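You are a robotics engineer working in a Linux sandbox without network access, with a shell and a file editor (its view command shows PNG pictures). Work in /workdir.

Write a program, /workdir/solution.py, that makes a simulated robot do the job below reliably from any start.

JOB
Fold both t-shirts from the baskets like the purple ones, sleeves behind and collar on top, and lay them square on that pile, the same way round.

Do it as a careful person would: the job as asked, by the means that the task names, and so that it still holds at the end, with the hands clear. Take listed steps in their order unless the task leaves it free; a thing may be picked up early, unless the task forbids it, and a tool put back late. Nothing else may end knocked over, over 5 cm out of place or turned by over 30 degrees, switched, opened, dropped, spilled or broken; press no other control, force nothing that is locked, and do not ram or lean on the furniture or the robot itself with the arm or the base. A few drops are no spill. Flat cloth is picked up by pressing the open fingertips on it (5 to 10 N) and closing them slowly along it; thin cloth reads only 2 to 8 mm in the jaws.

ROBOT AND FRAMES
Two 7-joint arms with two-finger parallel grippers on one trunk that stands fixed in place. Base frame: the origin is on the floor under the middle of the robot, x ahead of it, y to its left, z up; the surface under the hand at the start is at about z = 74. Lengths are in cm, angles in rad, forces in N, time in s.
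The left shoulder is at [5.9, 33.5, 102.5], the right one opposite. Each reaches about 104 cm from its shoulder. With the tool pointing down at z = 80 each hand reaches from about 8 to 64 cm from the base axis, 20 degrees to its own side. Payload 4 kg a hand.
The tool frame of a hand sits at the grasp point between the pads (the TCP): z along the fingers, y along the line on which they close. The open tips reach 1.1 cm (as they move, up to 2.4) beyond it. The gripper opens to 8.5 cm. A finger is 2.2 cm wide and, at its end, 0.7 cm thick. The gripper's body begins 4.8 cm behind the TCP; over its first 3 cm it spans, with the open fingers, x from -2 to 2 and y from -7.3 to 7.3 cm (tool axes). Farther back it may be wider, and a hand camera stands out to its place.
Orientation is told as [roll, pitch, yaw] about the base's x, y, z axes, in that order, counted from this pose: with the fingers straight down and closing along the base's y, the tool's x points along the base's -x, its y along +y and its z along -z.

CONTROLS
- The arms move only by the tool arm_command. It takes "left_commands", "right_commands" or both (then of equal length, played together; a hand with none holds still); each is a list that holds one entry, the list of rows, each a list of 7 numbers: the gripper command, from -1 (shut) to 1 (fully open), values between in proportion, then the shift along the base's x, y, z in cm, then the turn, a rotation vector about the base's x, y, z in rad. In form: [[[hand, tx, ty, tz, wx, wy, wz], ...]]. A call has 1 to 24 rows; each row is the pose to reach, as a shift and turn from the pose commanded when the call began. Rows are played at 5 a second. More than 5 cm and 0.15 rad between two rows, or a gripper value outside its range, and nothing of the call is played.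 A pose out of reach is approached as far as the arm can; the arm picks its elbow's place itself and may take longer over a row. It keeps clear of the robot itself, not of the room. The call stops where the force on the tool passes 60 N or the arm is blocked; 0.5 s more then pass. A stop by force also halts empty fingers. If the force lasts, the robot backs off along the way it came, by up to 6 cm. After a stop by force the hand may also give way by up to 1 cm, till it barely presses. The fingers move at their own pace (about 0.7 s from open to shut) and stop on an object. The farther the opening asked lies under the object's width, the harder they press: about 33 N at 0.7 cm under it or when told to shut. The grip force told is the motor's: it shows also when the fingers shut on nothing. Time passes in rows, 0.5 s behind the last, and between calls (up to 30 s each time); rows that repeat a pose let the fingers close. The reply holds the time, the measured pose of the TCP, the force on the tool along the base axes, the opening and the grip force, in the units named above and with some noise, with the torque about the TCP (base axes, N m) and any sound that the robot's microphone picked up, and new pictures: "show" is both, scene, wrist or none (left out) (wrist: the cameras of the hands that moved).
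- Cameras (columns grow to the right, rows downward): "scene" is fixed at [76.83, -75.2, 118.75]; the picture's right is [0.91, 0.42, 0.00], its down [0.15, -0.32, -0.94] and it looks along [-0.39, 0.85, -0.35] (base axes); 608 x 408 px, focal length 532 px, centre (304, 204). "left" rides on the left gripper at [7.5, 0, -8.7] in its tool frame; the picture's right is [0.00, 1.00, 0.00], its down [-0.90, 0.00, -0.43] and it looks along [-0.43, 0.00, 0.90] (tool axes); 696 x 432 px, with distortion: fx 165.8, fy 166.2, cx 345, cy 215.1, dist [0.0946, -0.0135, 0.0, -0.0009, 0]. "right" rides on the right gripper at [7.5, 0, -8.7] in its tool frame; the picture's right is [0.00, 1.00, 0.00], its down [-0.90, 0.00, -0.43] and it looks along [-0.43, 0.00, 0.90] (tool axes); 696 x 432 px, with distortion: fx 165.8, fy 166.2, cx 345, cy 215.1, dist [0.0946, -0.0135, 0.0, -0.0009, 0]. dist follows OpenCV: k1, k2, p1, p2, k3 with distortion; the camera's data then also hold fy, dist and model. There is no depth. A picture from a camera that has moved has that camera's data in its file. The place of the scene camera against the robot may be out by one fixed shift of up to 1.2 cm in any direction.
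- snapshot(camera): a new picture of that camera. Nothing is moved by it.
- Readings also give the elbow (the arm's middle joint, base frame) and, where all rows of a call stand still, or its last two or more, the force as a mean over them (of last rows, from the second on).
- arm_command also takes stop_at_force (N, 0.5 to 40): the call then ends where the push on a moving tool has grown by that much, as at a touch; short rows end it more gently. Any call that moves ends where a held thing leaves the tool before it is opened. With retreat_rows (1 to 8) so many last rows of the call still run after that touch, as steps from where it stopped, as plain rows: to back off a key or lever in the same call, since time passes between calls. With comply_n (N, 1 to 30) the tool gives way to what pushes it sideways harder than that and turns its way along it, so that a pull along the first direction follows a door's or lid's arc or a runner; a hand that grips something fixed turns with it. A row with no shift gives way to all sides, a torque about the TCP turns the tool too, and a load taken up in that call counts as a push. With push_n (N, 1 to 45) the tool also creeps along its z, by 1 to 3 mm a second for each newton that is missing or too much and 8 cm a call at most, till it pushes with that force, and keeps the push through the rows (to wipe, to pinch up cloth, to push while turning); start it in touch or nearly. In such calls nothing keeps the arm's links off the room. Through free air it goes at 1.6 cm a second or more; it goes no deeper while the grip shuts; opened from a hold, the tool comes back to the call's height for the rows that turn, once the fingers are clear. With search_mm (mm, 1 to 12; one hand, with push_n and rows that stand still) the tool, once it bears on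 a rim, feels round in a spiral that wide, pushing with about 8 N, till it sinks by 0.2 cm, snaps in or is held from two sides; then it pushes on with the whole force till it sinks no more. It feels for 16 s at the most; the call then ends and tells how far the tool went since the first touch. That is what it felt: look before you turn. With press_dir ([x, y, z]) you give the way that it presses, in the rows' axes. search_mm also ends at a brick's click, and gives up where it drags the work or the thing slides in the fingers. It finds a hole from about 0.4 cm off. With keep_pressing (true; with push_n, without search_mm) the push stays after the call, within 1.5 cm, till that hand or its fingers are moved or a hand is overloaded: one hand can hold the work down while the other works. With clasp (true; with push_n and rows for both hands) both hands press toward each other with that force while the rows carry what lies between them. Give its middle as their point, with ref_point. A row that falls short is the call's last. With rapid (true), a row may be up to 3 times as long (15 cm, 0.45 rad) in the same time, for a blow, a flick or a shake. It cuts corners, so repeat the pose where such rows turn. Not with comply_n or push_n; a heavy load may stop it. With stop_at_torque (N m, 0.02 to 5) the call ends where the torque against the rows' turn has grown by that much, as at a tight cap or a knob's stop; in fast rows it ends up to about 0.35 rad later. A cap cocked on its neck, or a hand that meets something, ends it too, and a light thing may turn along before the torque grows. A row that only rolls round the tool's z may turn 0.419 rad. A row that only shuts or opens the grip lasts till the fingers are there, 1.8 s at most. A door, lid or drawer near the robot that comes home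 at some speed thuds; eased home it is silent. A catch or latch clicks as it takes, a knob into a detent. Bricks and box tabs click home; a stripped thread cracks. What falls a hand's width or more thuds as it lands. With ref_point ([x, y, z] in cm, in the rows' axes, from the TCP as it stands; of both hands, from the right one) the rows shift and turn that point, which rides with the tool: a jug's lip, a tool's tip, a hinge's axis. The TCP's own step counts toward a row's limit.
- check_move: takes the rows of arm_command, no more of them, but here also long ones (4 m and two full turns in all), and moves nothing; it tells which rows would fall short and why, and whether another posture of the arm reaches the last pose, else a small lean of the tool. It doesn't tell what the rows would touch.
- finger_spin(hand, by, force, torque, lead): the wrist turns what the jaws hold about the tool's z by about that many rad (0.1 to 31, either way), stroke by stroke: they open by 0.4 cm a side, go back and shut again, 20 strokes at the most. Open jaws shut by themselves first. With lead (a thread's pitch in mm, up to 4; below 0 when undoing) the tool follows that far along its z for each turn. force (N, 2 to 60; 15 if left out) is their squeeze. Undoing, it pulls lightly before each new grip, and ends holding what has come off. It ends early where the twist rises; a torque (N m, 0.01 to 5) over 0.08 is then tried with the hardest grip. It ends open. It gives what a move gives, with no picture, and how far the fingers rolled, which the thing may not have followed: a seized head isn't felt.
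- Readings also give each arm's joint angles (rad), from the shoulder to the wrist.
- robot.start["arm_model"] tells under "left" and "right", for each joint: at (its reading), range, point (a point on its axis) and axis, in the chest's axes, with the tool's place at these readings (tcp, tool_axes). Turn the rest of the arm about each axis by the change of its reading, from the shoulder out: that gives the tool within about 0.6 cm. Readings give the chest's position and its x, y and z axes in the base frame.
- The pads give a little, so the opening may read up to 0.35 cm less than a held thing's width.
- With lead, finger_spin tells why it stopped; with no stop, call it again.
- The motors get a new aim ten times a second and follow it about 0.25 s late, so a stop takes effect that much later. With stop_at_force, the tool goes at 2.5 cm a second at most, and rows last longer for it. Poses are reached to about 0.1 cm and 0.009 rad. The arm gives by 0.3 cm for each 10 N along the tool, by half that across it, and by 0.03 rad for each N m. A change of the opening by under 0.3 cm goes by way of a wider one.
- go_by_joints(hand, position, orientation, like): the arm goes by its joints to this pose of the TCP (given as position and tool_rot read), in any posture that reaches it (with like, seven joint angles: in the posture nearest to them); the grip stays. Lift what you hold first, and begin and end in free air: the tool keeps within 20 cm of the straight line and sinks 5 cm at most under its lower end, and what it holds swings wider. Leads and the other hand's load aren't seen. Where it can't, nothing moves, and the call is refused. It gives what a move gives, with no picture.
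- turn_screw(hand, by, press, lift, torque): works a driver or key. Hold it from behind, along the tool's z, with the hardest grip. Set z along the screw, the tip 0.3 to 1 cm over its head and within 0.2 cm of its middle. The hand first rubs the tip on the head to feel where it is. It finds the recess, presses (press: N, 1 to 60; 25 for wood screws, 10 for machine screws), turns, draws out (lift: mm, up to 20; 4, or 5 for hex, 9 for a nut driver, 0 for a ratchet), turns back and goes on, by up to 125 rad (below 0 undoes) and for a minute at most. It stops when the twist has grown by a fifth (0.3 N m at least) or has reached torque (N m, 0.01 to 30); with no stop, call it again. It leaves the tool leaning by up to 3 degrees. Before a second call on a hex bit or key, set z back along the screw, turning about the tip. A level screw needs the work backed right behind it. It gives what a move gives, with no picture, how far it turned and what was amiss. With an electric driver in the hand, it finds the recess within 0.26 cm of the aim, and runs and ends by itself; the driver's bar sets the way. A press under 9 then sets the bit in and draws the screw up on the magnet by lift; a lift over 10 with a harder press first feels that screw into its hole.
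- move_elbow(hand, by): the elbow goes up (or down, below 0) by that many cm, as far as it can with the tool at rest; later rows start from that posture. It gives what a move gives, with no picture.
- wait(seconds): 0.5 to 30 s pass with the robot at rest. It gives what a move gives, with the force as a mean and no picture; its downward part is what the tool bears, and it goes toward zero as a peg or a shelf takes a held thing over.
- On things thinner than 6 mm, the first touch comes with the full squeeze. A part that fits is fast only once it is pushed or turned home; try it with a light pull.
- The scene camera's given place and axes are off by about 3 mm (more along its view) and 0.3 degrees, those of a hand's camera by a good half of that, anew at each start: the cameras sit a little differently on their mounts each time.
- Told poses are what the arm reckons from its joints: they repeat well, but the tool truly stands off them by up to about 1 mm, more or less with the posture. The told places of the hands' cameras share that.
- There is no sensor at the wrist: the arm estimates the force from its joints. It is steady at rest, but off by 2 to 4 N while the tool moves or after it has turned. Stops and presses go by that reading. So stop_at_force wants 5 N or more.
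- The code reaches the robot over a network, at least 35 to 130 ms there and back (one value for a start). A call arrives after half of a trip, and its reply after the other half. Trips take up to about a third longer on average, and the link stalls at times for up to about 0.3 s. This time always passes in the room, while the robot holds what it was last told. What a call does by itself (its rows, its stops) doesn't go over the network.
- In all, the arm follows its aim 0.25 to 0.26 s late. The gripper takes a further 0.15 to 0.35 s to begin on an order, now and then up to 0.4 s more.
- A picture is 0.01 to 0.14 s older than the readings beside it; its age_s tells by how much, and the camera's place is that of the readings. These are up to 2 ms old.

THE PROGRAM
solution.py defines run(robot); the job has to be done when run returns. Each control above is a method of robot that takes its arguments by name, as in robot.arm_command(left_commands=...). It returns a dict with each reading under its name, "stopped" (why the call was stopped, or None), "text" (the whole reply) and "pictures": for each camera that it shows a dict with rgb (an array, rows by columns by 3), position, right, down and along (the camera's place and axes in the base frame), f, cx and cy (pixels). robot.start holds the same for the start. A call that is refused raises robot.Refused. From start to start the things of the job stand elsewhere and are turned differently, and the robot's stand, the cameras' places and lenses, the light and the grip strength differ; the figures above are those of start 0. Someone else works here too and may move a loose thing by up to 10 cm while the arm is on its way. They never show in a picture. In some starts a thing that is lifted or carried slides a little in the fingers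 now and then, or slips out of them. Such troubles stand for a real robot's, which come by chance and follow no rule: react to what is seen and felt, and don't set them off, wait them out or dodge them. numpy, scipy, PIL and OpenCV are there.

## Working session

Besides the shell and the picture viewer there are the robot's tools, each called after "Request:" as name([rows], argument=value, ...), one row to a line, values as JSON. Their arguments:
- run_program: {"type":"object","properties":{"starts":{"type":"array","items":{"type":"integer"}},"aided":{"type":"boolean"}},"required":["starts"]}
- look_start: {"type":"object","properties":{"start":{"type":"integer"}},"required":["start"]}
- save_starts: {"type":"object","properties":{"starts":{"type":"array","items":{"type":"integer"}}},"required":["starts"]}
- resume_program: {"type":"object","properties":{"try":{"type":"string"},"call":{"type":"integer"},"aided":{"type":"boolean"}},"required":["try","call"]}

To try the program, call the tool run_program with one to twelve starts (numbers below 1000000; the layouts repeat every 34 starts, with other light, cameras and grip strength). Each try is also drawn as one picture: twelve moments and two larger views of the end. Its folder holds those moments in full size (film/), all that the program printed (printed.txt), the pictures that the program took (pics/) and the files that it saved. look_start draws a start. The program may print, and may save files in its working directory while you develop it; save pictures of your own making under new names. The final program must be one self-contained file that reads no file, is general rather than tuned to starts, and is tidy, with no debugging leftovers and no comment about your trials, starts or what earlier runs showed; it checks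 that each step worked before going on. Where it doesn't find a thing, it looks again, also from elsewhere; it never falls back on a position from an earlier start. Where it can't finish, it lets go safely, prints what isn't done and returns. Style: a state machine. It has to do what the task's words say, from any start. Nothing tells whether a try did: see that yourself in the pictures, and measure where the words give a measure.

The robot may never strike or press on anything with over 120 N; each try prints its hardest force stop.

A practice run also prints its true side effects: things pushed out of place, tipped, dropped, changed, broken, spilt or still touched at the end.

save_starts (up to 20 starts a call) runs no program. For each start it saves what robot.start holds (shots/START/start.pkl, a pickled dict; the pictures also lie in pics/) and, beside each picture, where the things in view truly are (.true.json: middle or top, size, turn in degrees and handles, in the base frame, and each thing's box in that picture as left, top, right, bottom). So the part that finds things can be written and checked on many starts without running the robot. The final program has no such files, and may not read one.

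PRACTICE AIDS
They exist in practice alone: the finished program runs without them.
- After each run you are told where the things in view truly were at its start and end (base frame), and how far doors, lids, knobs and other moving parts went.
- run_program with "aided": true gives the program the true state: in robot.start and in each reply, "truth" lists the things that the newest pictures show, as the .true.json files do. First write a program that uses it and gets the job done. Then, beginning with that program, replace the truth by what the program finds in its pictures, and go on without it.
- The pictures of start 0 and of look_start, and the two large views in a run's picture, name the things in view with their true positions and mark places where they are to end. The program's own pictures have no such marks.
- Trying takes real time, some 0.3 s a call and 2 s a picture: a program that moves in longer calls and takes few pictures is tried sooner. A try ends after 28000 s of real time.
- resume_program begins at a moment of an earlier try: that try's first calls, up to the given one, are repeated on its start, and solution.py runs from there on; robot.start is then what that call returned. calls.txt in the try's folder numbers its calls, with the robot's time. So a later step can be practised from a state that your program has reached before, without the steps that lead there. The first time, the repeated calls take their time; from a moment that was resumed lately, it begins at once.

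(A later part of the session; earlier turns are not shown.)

```bash
cd /workdir; sed -n 1,340p src/p3_job.py
```

```text
# ---------------------------------------------------------------- the job

CONE_HEADING, CONE_LENGTH = 142.0, 48.0
FOLDED_WIDTHS, FOLDED_LENGTH = vec(18.4, 16.8), 22.7
PINCH_WIDTH, PINCH_INSET, TIP_INSET, FOLD_GRIP = 3.0, 1.2, 1.7, 4.0
SIDE_ALLOWANCE, CROSS_ALLOWANCE = vec(2.1, 0.5), 2.2
PRESS = {"push_n": 7, "press_dir": [0, 0, -1]}
TIME_LIMIT, TROUBLE_LIMIT = 1300, 25


class Job:
    """The states of the job. Each does one step, checks it and returns the next state."""

    def __init__(self, robot):
        self.robot, self.arms = robot, Arms(robot)
        self.front = self.wall = self.table = self.near = self.middle = None
        self.pile = self.pile_home = self.basket_home = self.package = self.top_hue = None
        self.baskets, self.waiting = {}, list(HANDS)
        self.shirt = self.hem = self.body = None
        self.ends, self.face_up, self.begun = [], False, False
        self.hem_lays = self.misses = self.restarts = 0
        self.fallback, self.pile_fetched = self.survey, False

    # ------------------------------------------------------------ looking

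    def note_obstacles(self):
        wall = Box(vec(60, self.wall + 48), 0.0, (300, 100), 300.0)
        self.arms.obstacles = [box for box in [wall, self.pile, self.package] + self.rims() if box]

    def rims(self):
        return [part for basket in self.baskets.values() for part in basket.walls()]

    def room_at(self, places):
        """How far places lie from the baskets' walls, the pile's sides and the table's edge."""
        return np.min([np.abs(box.distance(places)) for box in self.rims() + [self.pile]] + [places[:, 0] - self.front + 0.8], 0)

    def safe_height(self):
        return (self.pile.top if self.pile else PILE_TOP) + 7

    def go_to(self, poses):
        """Takes empty hands to poses in the air."""
        self.arms.move(self.arms.way_to(poses, self.safe_height()))
        for hand in poses:
            self.arms.straighten(hand)

    def parked(self, hand):
        """A pose in which a hand is out of the other's way."""
        y = min(max(self.middle + 42, 45), self.wall - 14) if hand == "left" else min(self.middle - 42, -45)
        return pose((44, y), 106, 0, OPEN)

    def viewpoints(self, places, z):
        """The best poses from which some hands look down on their places, and their cost."""
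        return self.arms.choose({hand: view_options(places[hand], z) if hand in places else (self.parked(hand)[None], 0.0) for hand in HANDS})

    def look_at(self, places, z=TABLE):
        self.go_to(self.viewpoints(places, z)[0])
        return self.arms.pictures(places)

    def look_over(self, centre, z=TABLE):
        """Pictures from above a place, by both hands if both get there, else by the nearer one."""
        places = {hand: centre + vec(0, 11 * SIDE[hand]) for hand in HANDS}
        if self.viewpoints(places, z)[1] > 75:
            places = {min(HANDS, key=lambda hand: length(centre - self.arms.shoulder[hand][:2])): centre}
        return self.look_at(places, z)

    def shirt_in(self, pictures, centre, span, z=TABLE + 0.6):
        """The shirt that is being folded, as far as it shows in these pictures."""
        view = TopView(pictures, z, centre, span)
        for side in self.waiting[1:]:
            view.seen &= ~view.covered_by(self.baskets[side], 0.5)
        if self.top_hue is not None:
            view.rgb[view.covered_by(self.pile, 5.0) & (np.abs(hue(view.rgb) - self.top_hue) < 0.17)] = 0
        return find_shirt(view, self.table, self.baskets.values())

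    def see_shirt(self, expected=None):
        """Looks for the shirt where it is expected, then all over the table."""
        work = vec(self.near + 19, self.middle)
        places = [work if expected is None else expected, work, self.baskets[self.waiting[0]].centre, self.pile.centre]
        for place in places:
            shirt = self.shirt_in(self.look_over(place), place + vec(8, 0), (90, 120))
            if shirt and self.pile.distance(shirt.centre) < 0:
                shirt = self.shirt_in(self.look_over(shirt.centre), shirt.centre, 80, self.pile.top + 1.0)
            elif shirt and length(shirt.centre - place) > 19:
                shirt = self.shirt_in(self.look_over(shirt.centre), shirt.centre, 80)
            if shirt:
                return shirt
        raise Trouble("the shirt was not found")

    def see_basket(self, side):
        known = self.baskets[side]
        for ahead, inward in ((-3, 0), (-10, 14), (8, 14)):
            pictures = self.look_at({side: known.centre + vec(ahead, -SIDE[side] * inward)}, TABLE - 6)
            found = find_basket(pictures, known.centre, 12)
            if found:
                self.baskets[side] = found
                self.note_obstacles()
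                return pictures
        raise Trouble("a basket was not found")

    def watching(self, hand, y):
        """A pose from which a hand's camera sees the sides of the pile."""
        shoulder = self.arms.shoulder[hand][:2]
        offset = vec(self.pile.centre[0] - 26, min(y, self.wall - 15)) - shoulder
        xy = shoulder + unit(offset) * np.clip(length(offset), 32, 80)
        sight = self.pile.centre - xy
        return pose(xy, 104, heading(sight), OPEN, unit(sight) * (heading(vec(104 - TABLE, length(sight))) - 12))

    def see_pile(self):
        for left, right in ((24, -24), (12, -36), (-8, -45)):
            y = self.pile.centre[1]
            self.go_to(self.arms.eased({"left": self.watching("left", y + left), "right": self.watching("right", y + right)}))
            if self.read_pile(self.arms.pictures(), 12, 30):
                return
        raise Trouble("the pile was not found")

    def read_pile(self, pictures, reach, swing):
        found = find_pile(pictures, self.pile, reach, swing)
        self.pile = found or self.pile
        self.note_obstacles()
        return found is not None

    # ------------------------------------------------------------ getting ready

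    def survey(self):
        """Finds the table, the wall, the pile and both baskets."""
        first = [self.robot.start["pictures"][hand] for hand in HANDS]
        heaps = find_heaps(first)
        x = min(heap[0] for heap in heaps) - 5 if heaps else self.arms.at["left"][0]
        y = max([heap[1] for heap in heaps] + [self.arms.at["left"][1]]) - 12
        for ahead, apart in ((0, 48), (-10, 40), (10, 55), (20, 40)):
            places = {"left": (x + ahead, y), "right": (x + ahead, y - apart)}
            self.go_to(self.arms.eased({hand: pose(np.maximum(xy, (47, -np.inf)), 110, 0, OPEN, (15, 0)) for hand, xy in places.items()}))
            pictures = self.arms.pictures()
            if self.read_table(first, pictures):
                self.note_obstacles()
                return self.make_room
        raise Trouble("the pile and the two baskets were not all found")

    def read_table(self, earlier, pictures):
        purple, baskets = find_purple(pictures), find_baskets(pictures)
        if purple is None or baskets is None:
            return False
        pile = find_pile(pictures, Box(purple, 0.0, PILE_SIZE, PILE_TOP), 8, 45)
        front = find_table_edge(earlier + pictures, 0, -1, (0, -80), (min(basket.centre[0] for basket in baskets) - 8, 110))
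        wall = find_table_edge(pictures, 1, 1, (0, purple[1] + 9), (130, purple[1] + 45))
        if any(thing is None for thing in (pile, front, wall)):
            return False
        self.pile, self.front, self.wall, self.baskets = pile, front, wall, dict(zip(HANDS, baskets))
        self.table = Box(vec(front + TABLE_DEPTH / 2 - 2, wall - 103), 0.0, (TABLE_DEPTH - 5, 200))
        self.arms.wall, self.near = wall, np.clip(30, front + 2, front + 6)
        self.middle = baskets[0].corners()[:, 1].min() - 24
        return True

    def make_room(self):
        """Slides the right-hand basket aside, so that a shirt can lie between the two."""
        self.fallback = self.make_room
        if self.basket_home is None:
            self.see_basket("right")
            self.basket_home = self.baskets["right"]
        aside = min(self.basket_home.centre[1], self.middle - 24 - BASKET_SIZE[1] / 2)
        self.slide_basket(replace(self.basket_home, centre=vec(self.front + 15, aside), angle=0.0))
        return self.next_shirt

    def slide_basket(self, goal):
        """Takes the right-hand basket by its inner wall and slides it to a place."""
        arms, hand = self.arms, "right"
        for _ in range(4):
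            basket = self.baskets[hand]
            turn = wrap(goal.angle - basket.angle, 180)
            if length(goal.centre - basket.centre) < 1.8 and abs(turn) < 6:
                return
            grip, end = (box.point(0, BASKET_SIZE[1] / 2 - 0.2) for box in (basket, goal))
            arms.obstacles = [box for box in arms.obstacles if basket.distance(box.centre) > 0]
            options = pinch_options(grip, BASKET_TOP - 2.4, basket.angle, 3.6, twist_cost=1000)
            q = arms.choose({hand: arms.suited(hand, options, (end - grip, turn))})[0][hand]
            arms.move(arms.way_to({hand: changed(q, rise=3.5)}, self.safe_height()))
            arms.move([{hand: q}], stop_at_force=12)
            arms.move([{hand: changed(q, width=0)}])
            if arms.holds(hand):
                q = changed(q, end - grip, turn=turn)
                arms.move([{hand: changed(q, width=0)}], step=2.5)
                self.baskets[hand] = goal
            arms.move([{hand: q}])
            self.see_basket(hand)
        raise Trouble("the basket would not go to its place")

    # ------------------------------------------------------------ handling cloth

    def carry(self, choices, route, step=4.4, careful=False):
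        """Pinches the cloth by the best of several sets of options, and takes it along a route."""
        arms = self.arms

        def whole_route(grips):
            above = {hand: changed(q, rise=6.0 if careful else 1.0) for hand, q in grips.items()}
            return [arms.way_to(above, self.safe_height()), route({hand: changed(q, width=0) for hand, q in grips.items()})]

        grips, (approach, path) = arms.plan(choices, whole_route)
        arms.move(approach)
        if careful:
            arms.move([{hand: changed(q, rise=1.0) for hand, q in grips.items()}], stop_at_force=12)
        arms.move([{hand: arms.at[hand] for hand in grips}], least_rows=3, **PRESS)
        arms.move([{hand: changed(arms.at[hand], width=0) for hand in grips}], **PRESS)
        if not all(arms.holds(hand) for hand in grips):
            self.misses += 1
            self.let_go(grips)
            raise Trouble("the fingers shut on nothing")
        self.misses = 0
        arms.move(path, step)
        if not all(arms.holds(hand) for hand in grips):
            raise Trouble("the cloth slipped out")
        return list(grips)

    def let_go(self, hands, back=(0.0, 0.0)):
        opened = {hand: changed(self.arms.at[hand], width=3.5) for hand in hands}
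        clear = {hand: changed(q, back, rise=1.5) for hand, q in opened.items()}
        self.arms.move([opened] * 3 + [clear, self.arms.eased({hand: changed(q, rise=6) for hand, q in clear.items()})])

    def tip_options(self, tip):
        """Ways to pinch a tip of the shirt, closing across the way it points."""
        outward, places = self.shirt.outward(tip), self.shirt.inner_points(1.2)
        wished = tip - (TIP_INSET + min(self.misses, 4)) * outward
        xy = places[(length(places - wished) + 10 * np.maximum(2.8 - self.room_at(places), 0)).argmin()]
        in_basket = any(basket.distance(xy) < 0 for basket in self.baskets.values())
        level = self.pile.top if self.pile.distance(xy) < 0 else TABLE + 0.5 * in_basket
        return pinch_options(xy, level, wrap(heading(outward), 180), PINCH_WIDTH, twist_cost=0.5)

    # ------------------------------------------------------------ spreading a shirt

    def next_shirt(self):
        if not self.waiting:
            return self.tidy_up
        self.fallback, self.ends, self.begun = self.inspect, [], True
        self.hem_lays = self.restarts = 0
        side = self.waiting[0]
        self.shirt = self.shirt_in(self.see_basket(side), self.baskets[side].centre, 50, TABLE + 1.5)
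        return self.lay_by_one_end if self.shirt else self.inspect

    def inspect(self):
        """Looks at how the shirt lies and picks the step that brings it nearer to lying flat and face down."""
        self.fallback = self.inspect
        if self.arms.reply["time"] > TIME_LIMIT:
            return self.give_up
        self.shirt = self.see_shirt()
        self.hem = find_hem(self.shirt, self.front, 1.15 if self.hem_lays else 1.45)
        if self.hem:
            self.face_up |= self.shirt.shows_print() and self.shirt.span(self.hem)[0] < 7 - SHIRT_LENGTH
            self.body = flat_body(self.shirt, self.hem, 18.3 if self.hem_lays < 3 else 14.0)
            wished = vec(self.near + SHIRT_LENGTH / 2, self.middle)
            if self.body and not self.face_up and abs(self.body.angle) < 8 and length((self.body.centre - wished) * (1, 1.3)) < 5:
                return self.fold_sides
            if self.hem_lays < 6:
                return self.lay_by_hem
        self.hem_lays, self.face_up = 0, False
        return self.lay_by_two_ends if self.ends else self.lay_by_one_end

    def hanging_route(self, hand, q, turn):
        """Lifts the shirt by one point till it hangs, and draws it out across the table.

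        While the pile stands in the way, the shirt is set down in front of it instead."""
        end = vec(max(self.front + 7, 34), self.middle + 13)
        top = end - CONE_LENGTH * towards(CONE_HEADING)
        if self.pile_fetched:
            top = end = vec(max(self.front + 16, 36), self.middle)
        at = lambda xy, z, share=1.0: {hand: pose(xy, z, q[YAW] + turn * share)}
        lifted = np.maximum(q[:2], (38, -np.inf))
        wishes = [{hand: changed(q, z=max(q[2], 98))}, at(lifted, 128, 0.2), at((lifted + top) / 2, 128, 0.7), at(top, 124),
                  at(end, TABLE + (7 if self.pile_fetched else 2))]
        return self.arms.through({hand: q}, wishes)

    def lay_by_one_end(self):
        arms, shirt = self.arms, self.shirt
        tips = shirt.tips()
        tip = tips[(length(tips - shirt.centre) - 8 * (tips[:, 0] < self.front + 2) - 0.5 * np.maximum(tips[:, 0] - 85, 0)).argmax()]
        hand = min(HANDS, key=lambda hand: length(tip - arms.shoulder[hand][:2]))
        turn = wrap(CONE_HEADING - heading(shirt.outward(tip)))
        turns = lambda yaw: turn + 360 * np.round((arms.bearing(hand, vec(self.near + 20, self.middle)) - yaw - turn) / 360)
        poses, costs = self.tip_options(tip)
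        options = arms.windable(hand, (poses, costs), vec(self.near + 20, self.middle), turns(poses[:, YAW]))
        self.go_to({OTHER[hand]: self.parked(OTHER[hand])})
        self.carry([{hand: options}], lambda grips: self.hanging_route(hand, grips[hand], turns(grips[hand][YAW])), careful=True)
        return self.drop_ends([hand], [2])

    def drop_ends(self, hands, credits):
        """Lets go and notes where; a credit tells how often that end of the shirt may yet be taken again."""
        self.ends = [(self.arms.at[hand][:2], credit) for hand, credit in zip(hands, credits)]
        self.let_go(hands)
        return self.return_pile if self.pile_fetched else self.inspect

    def next_ends(self):
        """The end of the shirt that is taken again, its credit, and the end that hung lowest."""
        tips = self.shirt.tips()
        if len(self.ends) == 1:
            (kept, credit), way = self.ends[0], towards(CONE_HEADING)
            spans = length(tips - kept)
            base = tips[spans > spans.max() - 7]
            lowest = base[(base @ rotated(way, 90.0)).argmax()]
        else:
            (first, _), (second, _) = self.ends
            lowest = tips[np.abs((tips - first) @ rotated(unit(second - first), 90.0)).argmax()]
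            kept, credit = max(self.ends, key=lambda end: length(end[0] - lowest) + 30 * (end[1] > 0))
        around = self.shirt.outline[length(self.shirt.outline - kept) < 6]
        if len(around) == 0:
            self.ends = []
            raise Trouble("the shirt does not lie where it was let go")
        return around[(around @ unit(kept - self.shirt.centre)).argmax()], credit, lowest

    def pair_route(self, grips, turn, stations):
        """Takes two held points along stations (middle, height, distance apart), their line turning at first."""
        left, right = (grips[hand][:2] for hand in HANDS)
        lifted = {hand: changed(q, rise=12) for hand, q in grips.items()}
        first, z, apart = stations[0]
        halfway = ((left + right) / 4 + first / 2, (z + TABLE + 12) / 2, min(apart, length(left - right)))
        wishes = [lifted]
        for share, (centre, z, apart) in [(0.5, halfway)] + [(1.0, station) for station in stations]:
            half = apart / 2 * towards(heading(left - right) + share * turn)
            wishes.append({hand: changed(q, centre + SIDE[hand] * half - q[:2], z=z, turn=share * turn) for hand, q in grips.items()})
        return wishes

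    def lay_by_two_ends(self):
        """Hangs the shirt between an end that was held before and the end that then hung lowest."""
        kept, credit, lowest = self.next_ends()
        points = dict(zip(HANDS, sorted((kept, lowest), key=lambda point: -point[1])))
        apart, turn = length(kept - lowest) - 1.0, wrap(90 - heading(points["left"] - points["right"]))
        if apart < 30:
            return self.lay_by_one_end
        at = lambda ahead, z, most=99: (vec(self.near + ahead, self.middle), z, min(apart, most))
        stations = [at(28, 114), at(37, 110), at(20, 93), at(5, 80, 41)]

        def route(grips):
            wishes = self.pair_route(grips, turn, stations)
            return self.arms.through(grips, wishes[:1] + [{hand: q * UPRIGHT for hand, q in wish.items()} for wish in wishes[1:]])

        ends = {hand: vec(self.near + 20, self.middle + 20 * SIDE[hand]) for hand in HANDS}
        self.carry([{hand: self.arms.windable(hand, self.tip_options(points[hand]), ends[hand], turn) for hand in HANDS}], route, careful=True)
        return self.drop_ends(HANDS, [credit - 1 if points[hand] is kept else 2 for hand in HANDS])

    def lay_by_hem(self):
        """Hangs the shirt from its hem and lays it flat; if the hands would have to cross, a quarter turn comes first."""
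```

```bash
cd /workdir; sed -n 340,650p src/p3_job.py
```

```text
        """Hangs the shirt from its hem and lays it flat; if the hands would have to cross, a quarter turn comes first."""
        hem, arms = self.hem, self.arms
        turn = wrap(180 * self.face_up - hem.angle)
        crossing = abs(turn) > 112
        way = -1 if self.face_up != crossing else 1
        corners = {hand: hem.point(-PINCH_INSET, way * SIDE[hand] * (hem.size[1] / 2 - PINCH_INSET + 0.3)) for hand in HANDS}
        apart = np.clip(hem.size[1] - 1.0, 27.0, 29.0)
        if crossing:
            turn = wrap(turn + 180) - 90
            stations = [(vec(self.near + 22, self.middle + aside), z, apart) for aside, z in ((14, 119), (15, 105), (-14, TABLE + 1.8))]
        else:
            profile = ((4, 119), (-1, 117), (10, 106.5), (23, 93.5), (35, 82), (40, 77), (42.5, TABLE + 1.6))
            stations = [(vec(self.near + ahead, self.middle), z, apart) for ahead, z in profile]
        last = {hand: stations[-1][0] + SIDE[hand] * apart / 2 * unit(rotated(corners["left"] - corners["right"], turn)) for hand in HANDS}
        options = {hand: arms.suited(hand, pinch_options(corners[hand], TABLE, wrap(hem.angle, 180), PINCH_WIDTH, twist_cost=0.4),
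                                     (last[hand] - corners[hand], turn)) for hand in HANDS}
        self.hem_lays, self.face_up = self.hem_lays + 1, False
        self.carry([options], lambda grips: arms.through(grips, self.pair_route(grips, turn, stations)))
        self.face_up = crossing and way > 0
        return self.drop_ends(HANDS, [2, 2])

    # ------------------------------------------------------------ folding

    def fold(self, points, angle, travels, way, lean, height):
        """Pinches two points and turns the cloth over, each point going its own distance in one direction."""
        arms = self.arms

        def travel_of(q):
            """Jaws that close across the way of the fold leave a loop, which takes up cloth."""
            loop = np.interp(abs(wrap(q[YAW] + 90 - heading(way), 180)), (8, 52), (0, 4.8))
            return travels[length(np.subtract(points, q[:2])).argmin()] - loop

        def turned_over(grips):
            return {hand: pitched(changed(q, way * travel_of(q), height), -way, max(lean + q[TILT] @ way, 0)) for hand, q in grips.items()}

        def route(grips):
            ends = arms.eased(turned_over(grips))
            arc = lambda hand, turned: changed(grips[hand] + (ends[hand] - grips[hand]) * (1 - np.cos(turned)) / 2,
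                                               rise=0.36 * travel_of(grips[hand]) * np.sin(turned))
            return [arms.eased({hand: arc(hand, turned) for hand in HANDS}) for turned in np.pi * np.arange(1, 6) / 6] + [ends]

        choices = []
        for order in permutations((0, 1)):
            options = {hand: arms.suited(hand, pinch_options(points[index], TABLE, angle, PINCH_WIDTH), (way * (travels[index] - 3), 0))
                       for hand, index in zip(HANDS, order)}
            at_end = arms.choose({hand: free_options(q) for hand, q in turned_over(arms.choose(options)[0]).items()})[1]
            choices.append({hand: (poses, costs + at_end / 2) for hand, (poses, costs) in options.items()})
        self.ends = []
        self.let_go(self.carry(choices, route, step=2.5))

    def leeway(self):
        """How far a measure may be off; a little more is let pass with each new beginning."""
        return min(1.7 + 0.25 * self.restarts, 2.5)

    def fold_sides(self):
        """Folds each side with its sleeve onto the back, a little further at the hem so that it will not show."""
        body, folds = self.body, FOLDED_WIDTHS / 2 + 0.2
        stations = vec(12.0, body.size[0] - 2.5) - body.size[0] / 2
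        for side, end in ((1, 1), (-1, 0)):
            reaches = side * self.shirt.extents(body, 0, stations)[end] - PINCH_INSET
            at = lambda reaches: body.centre + rotated(np.column_stack([stations, side * reaches]), body.angle)
            reaches -= np.clip(3.4 - self.room_at(at(reaches)), 0, 3)
            self.fold(at(reaches), body.angle, 2 * (reaches - folds) - SIDE_ALLOWANCE, -side * towards(body.angle + 90), 25.0, 1.6)
            self.shirt = self.see_shirt()
            errors = side * self.shirt.extents(body, 0, stations)[end] - folds
            if np.abs(errors).max() > self.leeway() + 0.7:
                self.restarts += 1
                raise Trouble("a side did not fold where it should")
            folds = folds - 0.6 * errors
        return self.fold_across

    def fold_across(self):
        """Folds the lower half onto the upper."""
        strip = self.shirt.rectangle(self.body.angle)
        collar = self.shirt.extents(strip, 1, np.arange(-7.0, 7.1, 2.0))[0].min()
        along = strip.size[0] / 2 - PINCH_INSET
        sides = self.shirt.extents(strip, 0, [along - 1])[:, 0] + vec(3, -3)
        travel = 2 * (along - collar - FOLDED_LENGTH) - CROSS_ALLOWANCE
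        self.fold([strip.point(along, across) for across in sides], strip.angle + 90, [travel] * 2, -towards(strip.angle), 35.0, 3.0)
        self.package = Box(strip.point(collar + FOLDED_LENGTH / 2, 0), strip.angle, PILE_SIZE, TABLE + 4.5)
        return self.check_package

    def check_package(self):
        """Checks that the folded shirt lies face down, square and of the pile's size."""
        self.fallback, place = self.check_package, self.package
        shirt = self.shirt_in(self.look_over(place.centre, TABLE - 8), place.centre, 70, TABLE + 1.2)
        if shirt is None or shirt.shows_print():
            return self.start_over
        package = shirt.rectangle(place.angle)
        misfit = np.abs(np.subtract(package.size, PILE_SIZE) + vec(0.9, 0.4)).max()
        if misfit > self.leeway() or shirt.overhang(package) > self.leeway() or abs(wrap(package.angle - place.angle)) > 25:
            return self.start_over
        self.package = replace(package, top=place.top)
        return self.fetch_pile

    def start_over(self):
        """Clears the table for folding the shirt anew: the shirt comes off the pile's way, the pile goes back."""
        self.fallback, self.package, self.ends = self.start_over, None, []
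        self.restarts += 1
        self.note_obstacles()
        if not self.pile_fetched:
            return self.inspect
        self.shirt = self.see_shirt()
        in_the_way = self.shirt.outline[:, 0].max() > self.pile.corners()[:, 0].min() - 1
        return self.lay_by_one_end if in_the_way else self.return_pile

    # ------------------------------------------------------------ moving the pile

    def pushing(self, hand, box, along, side, gap, before, stiffness):
        """The best station with one hand's shut fingers against the lowest shirt of the pile and the other watching."""
        xy = box.point(along, side * (PILE_SIZE[1] / 2 + PAD_HALF_WIDTH + gap))
        ahead, inward, twist = combinations(np.arange(0, 67, 3), np.arange(0, 31, 3), np.arange(-120, 121, 15)).T
        tilts = rotated(np.column_stack([ahead, -side * inward]), box.angle)
        change = 0.5 * length(tilts - before[TILT]) + np.abs(box.angle + twist - before[YAW])
        costs = 0.3 * ahead + np.abs(inward - 15) + 0.2 * np.abs(twist - 80 * side) + stiffness * change
        present, self.pile = self.pile, box
        self.note_obstacles()
        view = self.watching(OTHER[hand], box.centre[1] + 10 * side - 40 * SIDE[hand])
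        poses, costs = variations(pose(xy, TABLE + 0.45, box.angle), tilts, twist, costs)
        poses[:, 2] += PAD_HALF_WIDTH * np.sin(np.radians(length(tilts)))
        best = self.arms.choose({hand: (poses, costs), OTHER[hand]: free_options(view)})
        self.pile = present
        self.note_obstacles()
        return best

    def slide_pile(self, goal):
        """Pushes the pile sideways to a place in short strokes, steering by where the push is set."""
        arms, stance = self.arms, None
        for _ in range(16):
            pile = self.pile
            aside = pile.local(goal.centre)[1]
            if abs(aside) < 1.5 or (stance and aside * stance[1] > 0):
                break
            side, stroke = -np.sign(aside), min(abs(aside), 8.0)
            drift = np.clip(pile.local(goal.centre)[0] / max(min(abs(aside), 12), 4), -0.25, 0.25)
            turn = np.clip(0.8 * (goal.angle - pile.angle), -stroke, stroke)
            along = np.clip(-side * 60 * np.radians(turn) / stroke, -3, 3) - drift * PILE_SIZE[1] / 2
            then = replace(pile, centre=pile.point(drift * stroke, -side * stroke), angle=pile.angle + turn)
            plans = []
            for hand in HANDS:
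                in_touch = stance == (hand, side)
                gap = 0.7 if in_touch else 1.3 + 1.2 * (side < 0) + min(self.misses, 3)
                start, cost = self.pushing(hand, pile, along, side, gap, arms.at[hand], 0.6 if in_touch else 0.05)
                end, more = self.pushing(hand, then, along, side, 0.0, start[hand], 0.6)
                plans.append((cost + more + 150 * (hand == "right"), hand, start, end))
            _, hand, start, end = min(plans, key=lambda plan: plan[0])
            if stance != (hand, side):
                self.leave_pile(stance)
                arms.move(arms.way_to({**start, hand: changed(start[hand], z=pile.top + 1)}, self.safe_height()))
                self.misses += 1
                arms.move([start], stop_at_force=12)
                self.misses = 0
            stance = hand, side
            arms.move([start, end], step=2.0, stop_at_force=25)
            self.pile = then
            if not self.read_pile(arms.pictures(), 4, 15):
                self.leave_pile(stance)
                stance = None
                self.see_pile()
        self.leave_pile(stance)

    def leave_pile(self, stance):
        if stance:
            hand, side = stance
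            clear = {hand: changed(self.arms.at[hand], 1.2 * side * towards(self.pile.angle + 90))}
            self.arms.move([clear, self.arms.lifted(clear, self.safe_height())])

    def fetch_pile(self):
        """Slides the pile toward the middle, no further than both hands need to lay the shirt on it."""
        self.see_pile()
        self.pile_home = self.pile_home or self.pile
        for _ in range(3):
            places = [replace(self.pile_home, centre=vec(self.pile_home.centre[0], self.pile.centre[1] - shift)) for shift in range(0, 70, 3)]
            if self.stacking(self.pile)[0] < 25:
                return self.stack
            goal = next((place for place in places if self.stacking(place)[0] < 14), None) or min(places, key=lambda place: self.stacking(place)[0])
            self.pile_fetched = True
            self.slide_pile(replace(goal, centre=goal.centre - vec(0, 1.5)))
            self.see_pile()
        return self.stack

    def return_pile(self):
        """Slides the pile back; while a shirt is still to come, it leaves room for a hand by the wall."""
        self.fallback, home = self.return_pile, self.pile_home
        goal = replace(home, centre=np.minimum(home.centre, (np.inf, self.wall - 22))) if self.waiting else home
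        for _ in range(3):
            self.see_pile()
            if abs(self.pile.centre[1] - goal.centre[1]) < 2.0:
                self.pile_fetched = False
                return self.inspect if self.begun else self.next_shirt
            self.slide_pile(goal)
        raise Trouble("the pile would not go back to its place")

    # ------------------------------------------------------------ stacking

    def over_pile(self, pile, hand, along, z, lean, pitch):
        """A hand, camera outward, that holds the package's fold with the lower corner of its pads at a place over the pile."""
        way, corner = towards(pile.angle), PAD_HALF_WIDTH * np.sin(np.radians(abs(lean))) * towards(pitch)
        q = pose(pile.point(along, SIDE[hand] * FOLD_GRIP), z, pile.angle + 90 * SIDE[hand], 0, -SIDE[hand] * lean * rotated(way, 90.0))
        return changed(pitched(q, way, pitch), -corner[1] * way, corner[0])

    def stacking(self, pile, beyond=-0.5):
        """The cost of laying the package on a pile from that far beyond its edge; each hand's lean, first and last pitch."""
        arms, span = self.arms, self.package.size[0]
        present, self.pile = self.pile, pile
        self.note_obstacles()
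        leans, pitches = np.arange(-35, 46, 5), np.arange(25, 96, 10)
        stances, total = {hand: [leans] for hand in HANDS}, 0
        for along, rise in ((span / 2 + beyond, span), (2 - span / 2, 3.5)):
            balls, costs = {}, {}
            for hand in HANDS:
                poses = np.array([self.over_pile(pile, hand, along, pile.top + rise, *angles) for angles in combinations(leans, pitches)])
                filled, hindrance = arms.hindrance(hand, poses)
                askew = np.abs(heading(poses[:, TILT]) - arms.bearing(hand, poses) - 3)
                table = (hindrance + 0.1 * askew).reshape(len(leans), -1) + 0.2 * np.abs(pitches - 55)
                best = table.argmin(1)
                balls[hand], costs[hand] = filled[np.arange(len(leans)) * len(pitches) + best], table.min(1)
                stances[hand].append(pitches[best])
            total += costs["left"][:, None] + costs["right"] + 0.3 * np.array([arms.crowding(balls["right"], one) for one in balls["left"]])
        self.pile = present
        self.note_obstacles()
        picked = np.unravel_index(total.argmin(), total.shape)
        return total.min(), {hand: np.array(stances[hand])[:, index] for hand, index in zip(HANDS, picked)}

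    def stack(self):
        """Lifts the package by its fold and lays it on the pile, collar first, which turns it face up."""
        arms, pile, package = self.arms, self.pile, self.package
        beyond = min((2.5, 1.5, 0.5, -0.5), key=lambda beyond: self.stacking(pile, beyond)[0] - 4 * beyond)
        span, stance, options = package.size[0], self.stacking(pile, beyond)[1], {}
        for hand in HANDS:
            xy = package.point(span / 2 - 1.3, SIDE[hand] * FOLD_GRIP)
            poses, costs = pinch_options(xy, TABLE + 0.4, package.angle + 90 * SIDE[hand], 4.5, -stance[hand][0], 2.0)
            options[hand] = poses, costs + 100 * (np.abs(poses[:, YAW] - package.angle - 90 * SIDE[hand]) > 90)
        over = lambda along, rise, share: {hand: self.over_pile(pile, hand, along, pile.top + rise, lean, last + share * (first - last))
                                           for hand, (lean, first, last) in stance.items()}
        lay = [over(span / 2 + beyond, span + 3, 1), over(span / 2 + beyond, span - 3, 1), over(beyond / 2, span / 2, 0.5),
               over(4.3 - span / 2, 4.2, 0), over(1.0 - span / 2, 2.0, 0)]

        def route(grips):
            lifts = [{hand: changed(q, -back * towards(package.angle), rise) for hand, q in grips.items()} for back, rise in ((2, 8), (7, 18))]
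            raised = {hand: changed(q, rise=pile.top + span - TABLE - 15) for hand, q in lifts[-1].items()}
            return arms.through(grips, lifts + [raised, lay[0]])[:-1] + lay

        self.fallback = self.check_stack
        arms.obstacles = [box for box in arms.obstacles if box is not package]
        self.let_go(self.carry([options], route, step=3.0), -2.5 * towards(pile.angle))
        return self.check_stack

    def check_stack(self):
        """Checks that the shirt lies face up and square on the pile, within its edges."""
        pile = self.pile
        shirt = self.shirt_in(self.look_over(pile.centre, pile.top - 8), pile.centre, 70, pile.top + 1.0)
        if shirt is None or pile.distance(shirt.centre) > 0:
            return self.check_package
        laid = shirt.rectangle(pile.angle)
        off_edges = np.abs(np.abs(pile.local(laid.corners())) - np.divide(PILE_SIZE, 2)).max()
        off_size = np.abs(np.subtract(laid.size, PILE_SIZE)).max()
        if not shirt.shows_print() or max(off_edges - 0.5, off_size, shirt.overhang(laid) + 0.5) > self.leeway() + 0.8:
            return self.start_over
        self.pile, self.package = replace(pile, top=pile.top + FOLDED_HEIGHT), None
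        self.top_hue, self.begun = np.median(hue(shirt.colours())), False
        self.waiting.pop(0)
        self.note_obstacles()
        return self.return_pile

    # ------------------------------------------------------------ ending, and mending what went wrong

    def tidy_up(self):
        self.fallback = self.tidy_up
        self.see_basket("right")
        self.slide_basket(self.basket_home)
        self.go_to({hand: self.parked(hand) for hand in HANDS})
        print("Both shirts lie folded on the pile.")

    def recover(self):
        """Puts down what is held and goes back to the last state that begins with a look."""
        arms = self.arms
        holding = [hand for hand in HANDS if arms.holds(hand)]
        self.ends = self.ends if self.misses == 1 else []
        if not holding or self.fallback in (self.make_room, self.tidy_up):
            with suppress(Trouble):
                self.let_go(HANDS)
            for hand in HANDS:
                with suppress(self.robot.Refused):
                    arms.straighten(hand)
            return self.fallback
        hand, self.package = holding[0], None
        self.let_go([OTHER[hand]])
        self.go_to({OTHER[hand]: self.parked(OTHER[hand])})
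        self.fallback = self.start_over
        arms.move(self.hanging_route(hand, arms.at[hand], 0.0))
        return self.drop_ends([hand], [2])

    def give_up(self):
        with suppress(Trouble, self.robot.Refused):
            self.let_go(HANDS)
        print(f"Not done: {len(self.waiting)} of the 2 shirts still to be folded and stacked.")
        if self.basket_home:
            print("Not done: the right-hand basket is not back in its place" + ", nor is the pile." * self.pile_fetched)


def run(robot):
    job = Job(robot)
    state, troubles = job.survey, 0
    while state:
        try:
            state = state()
        except (Trouble, robot.Refused) as trouble:
            print(f"{state.__name__}: {trouble}")
            troubles += 1
            state = job.recover if troubles < TROUBLE_LIMIT else job.give_up
```

```bash
cd /workdir/dev; cat mk.sh; echo ----; cat e9.py; echo ----; cat x2.py; echo ----; cat x3.py; echo ----; cat ed.py; echo ----; cat mockall.sh; echo ---; cat brief.sh; echo ---; cat t9.py; ls
```

```text
#!/bin/bash
cd /workdir/dev; cat ../src/p?_*.py hook.py lay.py "$@" > /workdir/solution.py
----

DEV={'shirts':2,'limit':2700,'lays':9,'troubles':6}
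def fake_blob(P):
    v=TopView.__new__(TopView); c=np.mean(P,0); v.cell=0.25; v.origin=c-40; v.z=74
    v.points=v.origin+np.stack(np.meshgrid(np.arange(0,80,.25),np.arange(0,80,.25),indexing='ij'),-1)
    v.rgb=np.full((1,320,320,3),(200,170,50),np.float32); v.seen=np.ones((1,320,320),bool)
    m=cv2.fillPoly(np.zeros((320,320),np.uint8),[np.rint((np.array(P)-v.origin)/.25).astype(np.int32)[:,::-1]],1)
    return v.blobs(m,50)[0]
def install_mock(job,S):
    L=LAYOUT[START%34]; G=globals()
    G['find_heaps']=lambda p,*a:[vec(*L['cb'][:2]),vec(*L['gb'][:2])]; Blob.shows_print=lambda b:S['cur']=='check_stack'; G['find_purple']=lambda p:vec(*L['pile'])
    G['find_pile']=lambda p,g,a,b:g; G['find_table_edge']=lambda p,ax,*a:(L['x0'],L['pile'][1]+19.5)[ax]
    def fb(p,near,re):
        for b in job.baskets.values():
            if length(b.centre-near)<1: return b
        return [Box(vec(*L[k][:2]),L[k][2]+90,BASKET_SIZE,BASKET_TOP) for k in ('cb','gb') if length(near-L[k][:2])<1][0]
    G['find_basket']=fb
    def shirt_in(*a,**k):
        st=S['cur']; last=S['last']; o=vec(job.near,job.middle)
        if st=='next_shirt':
            side=job.waiting[0]; S['n']=0
            return fake_blob(job.baskets[side].centre+rotated(np.array([(15,0),(9,4),(4,10),(-6,10),(-12,2),(-8,-8),(3,-10),(9,-4)]),135. if side=='left' else -45.))
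        if st=='inspect' and last=='lay_by_one_end': return fake_blob(job.ends[0][0]+rotated(np.array([(2,0),(-8,4),(-35,9),(-42,12),(-44,7),(-38,1),(-47,-9),(-25,-10),(-6,-2)]),142.))
        if st=='inspect' and last=='lay_by_two_ends': return fake_blob(o+np.array([(3,22),(10,20),(11,16),(37,15),(37,-15),(11,-16),(10,-20),(3,-22)]))
        if st=='inspect': return fake_blob(o+np.array([(0,5),(5,15),(10,23),(15,20),(15,15.7),(42,15.7),(42,-15.7),(15,-15.7),(15,-20),(9,-21),(5,-15),(0,-5)]))
        if st=='fold_sides':
            S['n']+=1
            if S['n']==1: return fake_blob(o+np.array([(0,6),(2,9.3),(43,9.3),(43,-15.7),(15,-15.7),(15,-21),(8,-22),(3,-15),(0,-6)]))
            return fake_blob(o+np.array([(0,9.3),(43,9.3),(43,-9.3),(0,-9.3)]))
        if st=='check_package': return fake_blob(o+np.array([(0,9.3),(21.7,9.3),(21.7,-9.3),(0,-9.3)]))
        return fake_blob(job.pile.corners()[[0,1,3,2]])
    job.shirt_in=shirt_in
def draw(view,blob,name,marks=()):
    im=np.zeros(view.rgb.shape[1:],np.float32)
    for k in range(len(view.rgb))[::-1]: im[view.seen[k]]=view.rgb[k][view.seen[k]]
    im=np.ascontiguousarray(im.clip(0,255).astype(np.uint8)[::-1,::-1,::-1]); H,W=im.shape[:2]
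    px=lambda p:np.rint(vec(W-1,H-1)-((np.asarray(p)[...,:2]-view.origin)/view.cell)[...,::-1]).astype(np.int32)
    cv2.polylines(im,[px(blob.outline)],True,(255,0,255),1)
    for p,c in marks: cv2.circle(im,tuple(int(x) for x in px(p)),3,c,-1)
    c=px(blob.centre); R=120 if blob.area>560 else 72
    cv2.imwrite(name,cv2.getRectSubPix(im,(2*R,2*R),(float(c[0]),float(c[1]))))
def run(robot):
    r=Spy(robot); job=Job(r); a=job.arms; S={'cur':None,'last':None,'k':0}
    if MOCK: install_mock(job,S)
    inner=job.shirt_in
    def T(): return r.truth.get({'left':'yellow t-shirt','right':'orange t-shirt'}[job.waiting[0]],{}) if job.waiting else {}
    def shirt_in(*x,**k):
        b=inner(*x,**k); t=T(); S['k']+=1
        if b is not None and not MOCK:
            marks=[(c,col) for c,col in zip(t.get('own_corners',[]),[(255,0,0),(255,255,0),(0,0,255),(0,120,0)])]+([(t['neck'],(0,0,0))] if 'neck' in t else [])
            draw(b.view,b,f"o_{S['k']:02d}_{S['cur'] if S['cur']!='inspect' else S['last']}.png",marks)
            bx=b.rectangle(0.); pickle.dump((b.view.origin,b.view.cell,b.view.points.shape,b.outline,t,job.body and (job.body.centre,job.body.angle,job.body.size)),open(f"b_{S['k']:02d}.pkl",'wb'))
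            log(f"   seen {S['k']} c{b.centre.round(1)} area {b.area:.0f} rect {np.round(bx.size,1)} a{bx.angle:.1f} c{bx.centre.round(1)} over {b.overhang(bx):.1f} print {b.shows_print()} | top {t.get('top_z')} open {t.get('lies_open')} neck {t.get('neck')}")
        return b
    job.shirt_in=shirt_in
    plan=a.plan
    def plan2(ch,route):
        out=plan(ch,route); log('   grips',{h:q.round(0).astype(int).tolist() for h,q in out[0].items()},'end',{h:q.round(0).astype(int).tolist() for h,q in out[1][-1][-1].items()}); return out
    a.plan=plan2
    rp=job.read_pile
    def rp2(*x):
        e=job.pile; ok=rp(*x)
        if not MOCK: log('   pile',r.n,ok,'top',round(e.top,1),'exp',e.centre.round(1),round(e.angle,1),'est',job.pile.centre.round(1),round(job.pile.angle,1),'true',[(t['centre'][:2],t['yaw']+90) for n,t in sorted(r.truth.items()) if 'pile' in n])
        return ok
    job.read_pile=rp2
    if 'setup' in globals(): setup(job,r,S)
    state,troubles=job.survey,0
    while state:
        S['last'],S['cur']=(S['cur'] if S['cur']!='inspect' else S['last']),state.__name__; r.log(S['cur'])
        if S['cur']=='next_shirt' and 2-len(job.waiting)>=DEV['shirts'] and job.waiting: break
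        if time.time()-T0>DEV.get('limit',1e9) : log('LIMIT'); break
        try: state=state()
        except (Trouble,robot.Refused) as e:
            log('TROUBLE',S['cur'],repr(e)[:200],[a.at[h].round(0).astype(int).tolist() for h in HANDS]); troubles+=1
            state=job.recover if troubles<DEV.get('troubles',25) else None
        except Exception: log(traceback.format_exc()[-1200:]); break
    r.log('end')
----

DEV.update(shirts=2,limit=5200,lays=16,troubles=9)
def snap(r,name,cams=('scene',)):
    if MOCK: return
    for c in cams:
        p=r.r.snapshot(camera=c); r.keep(p); r.n+=1; r.rec.append((r.n,'snapshot',{'camera':c},{x:y for x,y in p.items() if x!='pictures'})); p=p['pictures'][c]
        cv2.imwrite(f's_{name}_{c}.png',np.asarray(p['rgb'])[:,:,::-1]); pickle.dump({k:v for k,v in p.items() if k!='rgb'},open(f's_{name}_{c}.pkl','wb'))
def setup(job,r,S):
    a=job.arms; S['st']=0; cs=job.check_stack
    def check_stack():
        p=job.pile; S['st']+=1; name=('orange','yellow')[len(job.waiting)==2]+' t-shirt'; out=cs()
        log('   TRUTH',[{k:v for k,v in t.items() if k not in('box',)} for n,t in r.truth.items() if 'pile' in n or n==name],'PILE',(p.centre.round(1).tolist(),round(float(p.angle),1),p.top))
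        snap(r,f"{S['st']}4",('scene',))
        return out
    job.check_stack=check_stack
----

DEV.update(limit=7300,troubles=12)
if START in (517,519,537,533,526,512): FOLD_GRIP=5.5
----
A='/workdir/src/p2_arms.py'; J='/workdir/src/p3_job.py'; V='/workdir/src/p1_vision.py'; H='/workdir/src/p0_head.py'
def sub(path,old,new,count=1):
    s=open(path).read(); assert s.count(old)==count,(path,old[:70],s.count(old)); open(path,'w').write(s.replace(old,new))
def between(path,a,b,new):
    s=open(path).read(); i=s.index(a); j=s.index(b,i) if b else len(s); open(path,'w').write(s[:i]+new+s[j:])
----
#!/bin/bash
cd /workdir/dev; export OMP_NUM_THREADS=1 OPENBLAS_NUM_THREADS=1
echo "$@" | tr ' ' '\n' | xargs -P2 -I{} sh -c 'python3 mock.py {} 2>&1 | grep -v "^Both" | cut -c1-420; grep -h "TROUBLE\|Error" /tmp/mock_start{}/log.txt | cut -c1-200 | head -3'
---
#!/bin/bash
cd /workdir/runs
for d in $1_start*; do echo "=== ${d#*start}: $(grep '^\[' $d/log.txt | awk '{printf "%s ", $1}' | sed 's/\[inspect\] //g; s/lay_by_//g; s/[][]//g; s/survey make_room next_shirt //') $(tail -1 $d/log.txt | cut -d'|' -f1)"; grep 'TROUBLE\|Error\|LIMIT' $d/log.txt | sed 's/Trouble//; s/; the commanded pose.*\(["'"'"']\))/\1/' | cut -c1-${2:-170}; done
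---
from t7 import *
import t7
def evaluate(n,hem_of,face_up,stations_of=None,verbose=False):
    job=make(n); a=job.arms; job.package=None; job.note_obstacles(); job.hem=hem_of(job); job.face_up=face_up; out={}
    a.at={'left':pose((job.near+15,job.middle+11),110,0,8.5),'right':pose((job.near+10,job.middle-15),110,0,8.5)}
    def carry(choices,route,*x,**k):
        g,c=a.choose(choices[0]); g={h:changed(q,width=0) for h,q in g.items()}; path=route(g); a.at=dict(g)
        rows=[s for s,_ in a.rows_along(path,4.4,0.14,1)]; B={};Hd={}
        for h in HANDS: B[h],Hd[h]=a.hindrance(h,np.array([s[h] for s in rows]))
        G=(length(B['left'][:,BULKY,None]-B['right'][:,None,BULKY])-BALL_RADII[BULKY,None]-BALL_RADII[BULKY]).min((1,2))
        out.update(c=c,gap=G.min(),hind=max(Hd[h].max() for h in HANDS),tilt=max(length(s[h][TILT]) for s in rows for h in HANDS),rows=len(rows),g=g,end=path[-1])
        if verbose:
            for s in [g]+path: print(s['left'],s['right'])
    job.carry=carry; job.drop_ends=lambda *a:None
    if stations_of: job.quarter=stations_of
    job.lay_by_hem(); return job,out
far=lambda job:Box(vec(job.near+43,job.middle),0.,(0,30.5))
side=lambda job:Box(vec(job.near+22,job.middle-15),-90.,(0,30.5))
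if __name__=='__main__':
    evaluate(30,far,True,verbose=True)
    for n in (30,7,26,8,12,4,2,18):
        o=''
        for hem in (far,side):
            job,r=evaluate(n,hem,True); o+=' | c %.0f gap %.1f hind %.0f tilt %.0f rows %d'%(r['c'],r['gap'],r['hind'],r['tilt'],r['rows'])
        print(n,job.near,'%.0f'%job.middle,o)
base.py
brief.sh
cam.py
core.py
devhook.py
e1.py
e2.py
e3.py
e4.py
e5.py
e6.py
e7.py
e8.py
e9.py
ed.py
ed1.py
ed2.py
exp.py
f2.py
g1.py
hook.py
ikdata.pkl
k1.py
k2.py
k3.py
lay.py
lay2.pkl
layouts.pkl
lib.py
mk.sh
mock.py
mockall.sh
model.py
mont.py
montage.py
r1.py
seq.py
src_017
src_019
stages.py
t1.py
t2.py
t3.py
t4.py
t5.py
t6.py
t7.py
t8.py
t9.py
tr.py
v1.py
v10.py
v11.py
v12.py
v13.py
v14.py
v15.py
v16.py
v17.py
v18.py
v19.py
v2.py
v20.py
v21.py
v22.py
v23.py
v24.py
v25.py
v26.py
v27.py
v28.py
v29.py
v3.py
v30.py
v4.py
v5.py
v6.py
v7.py
v8.py
v9.py
x1.py
x2.py
x3.py
```

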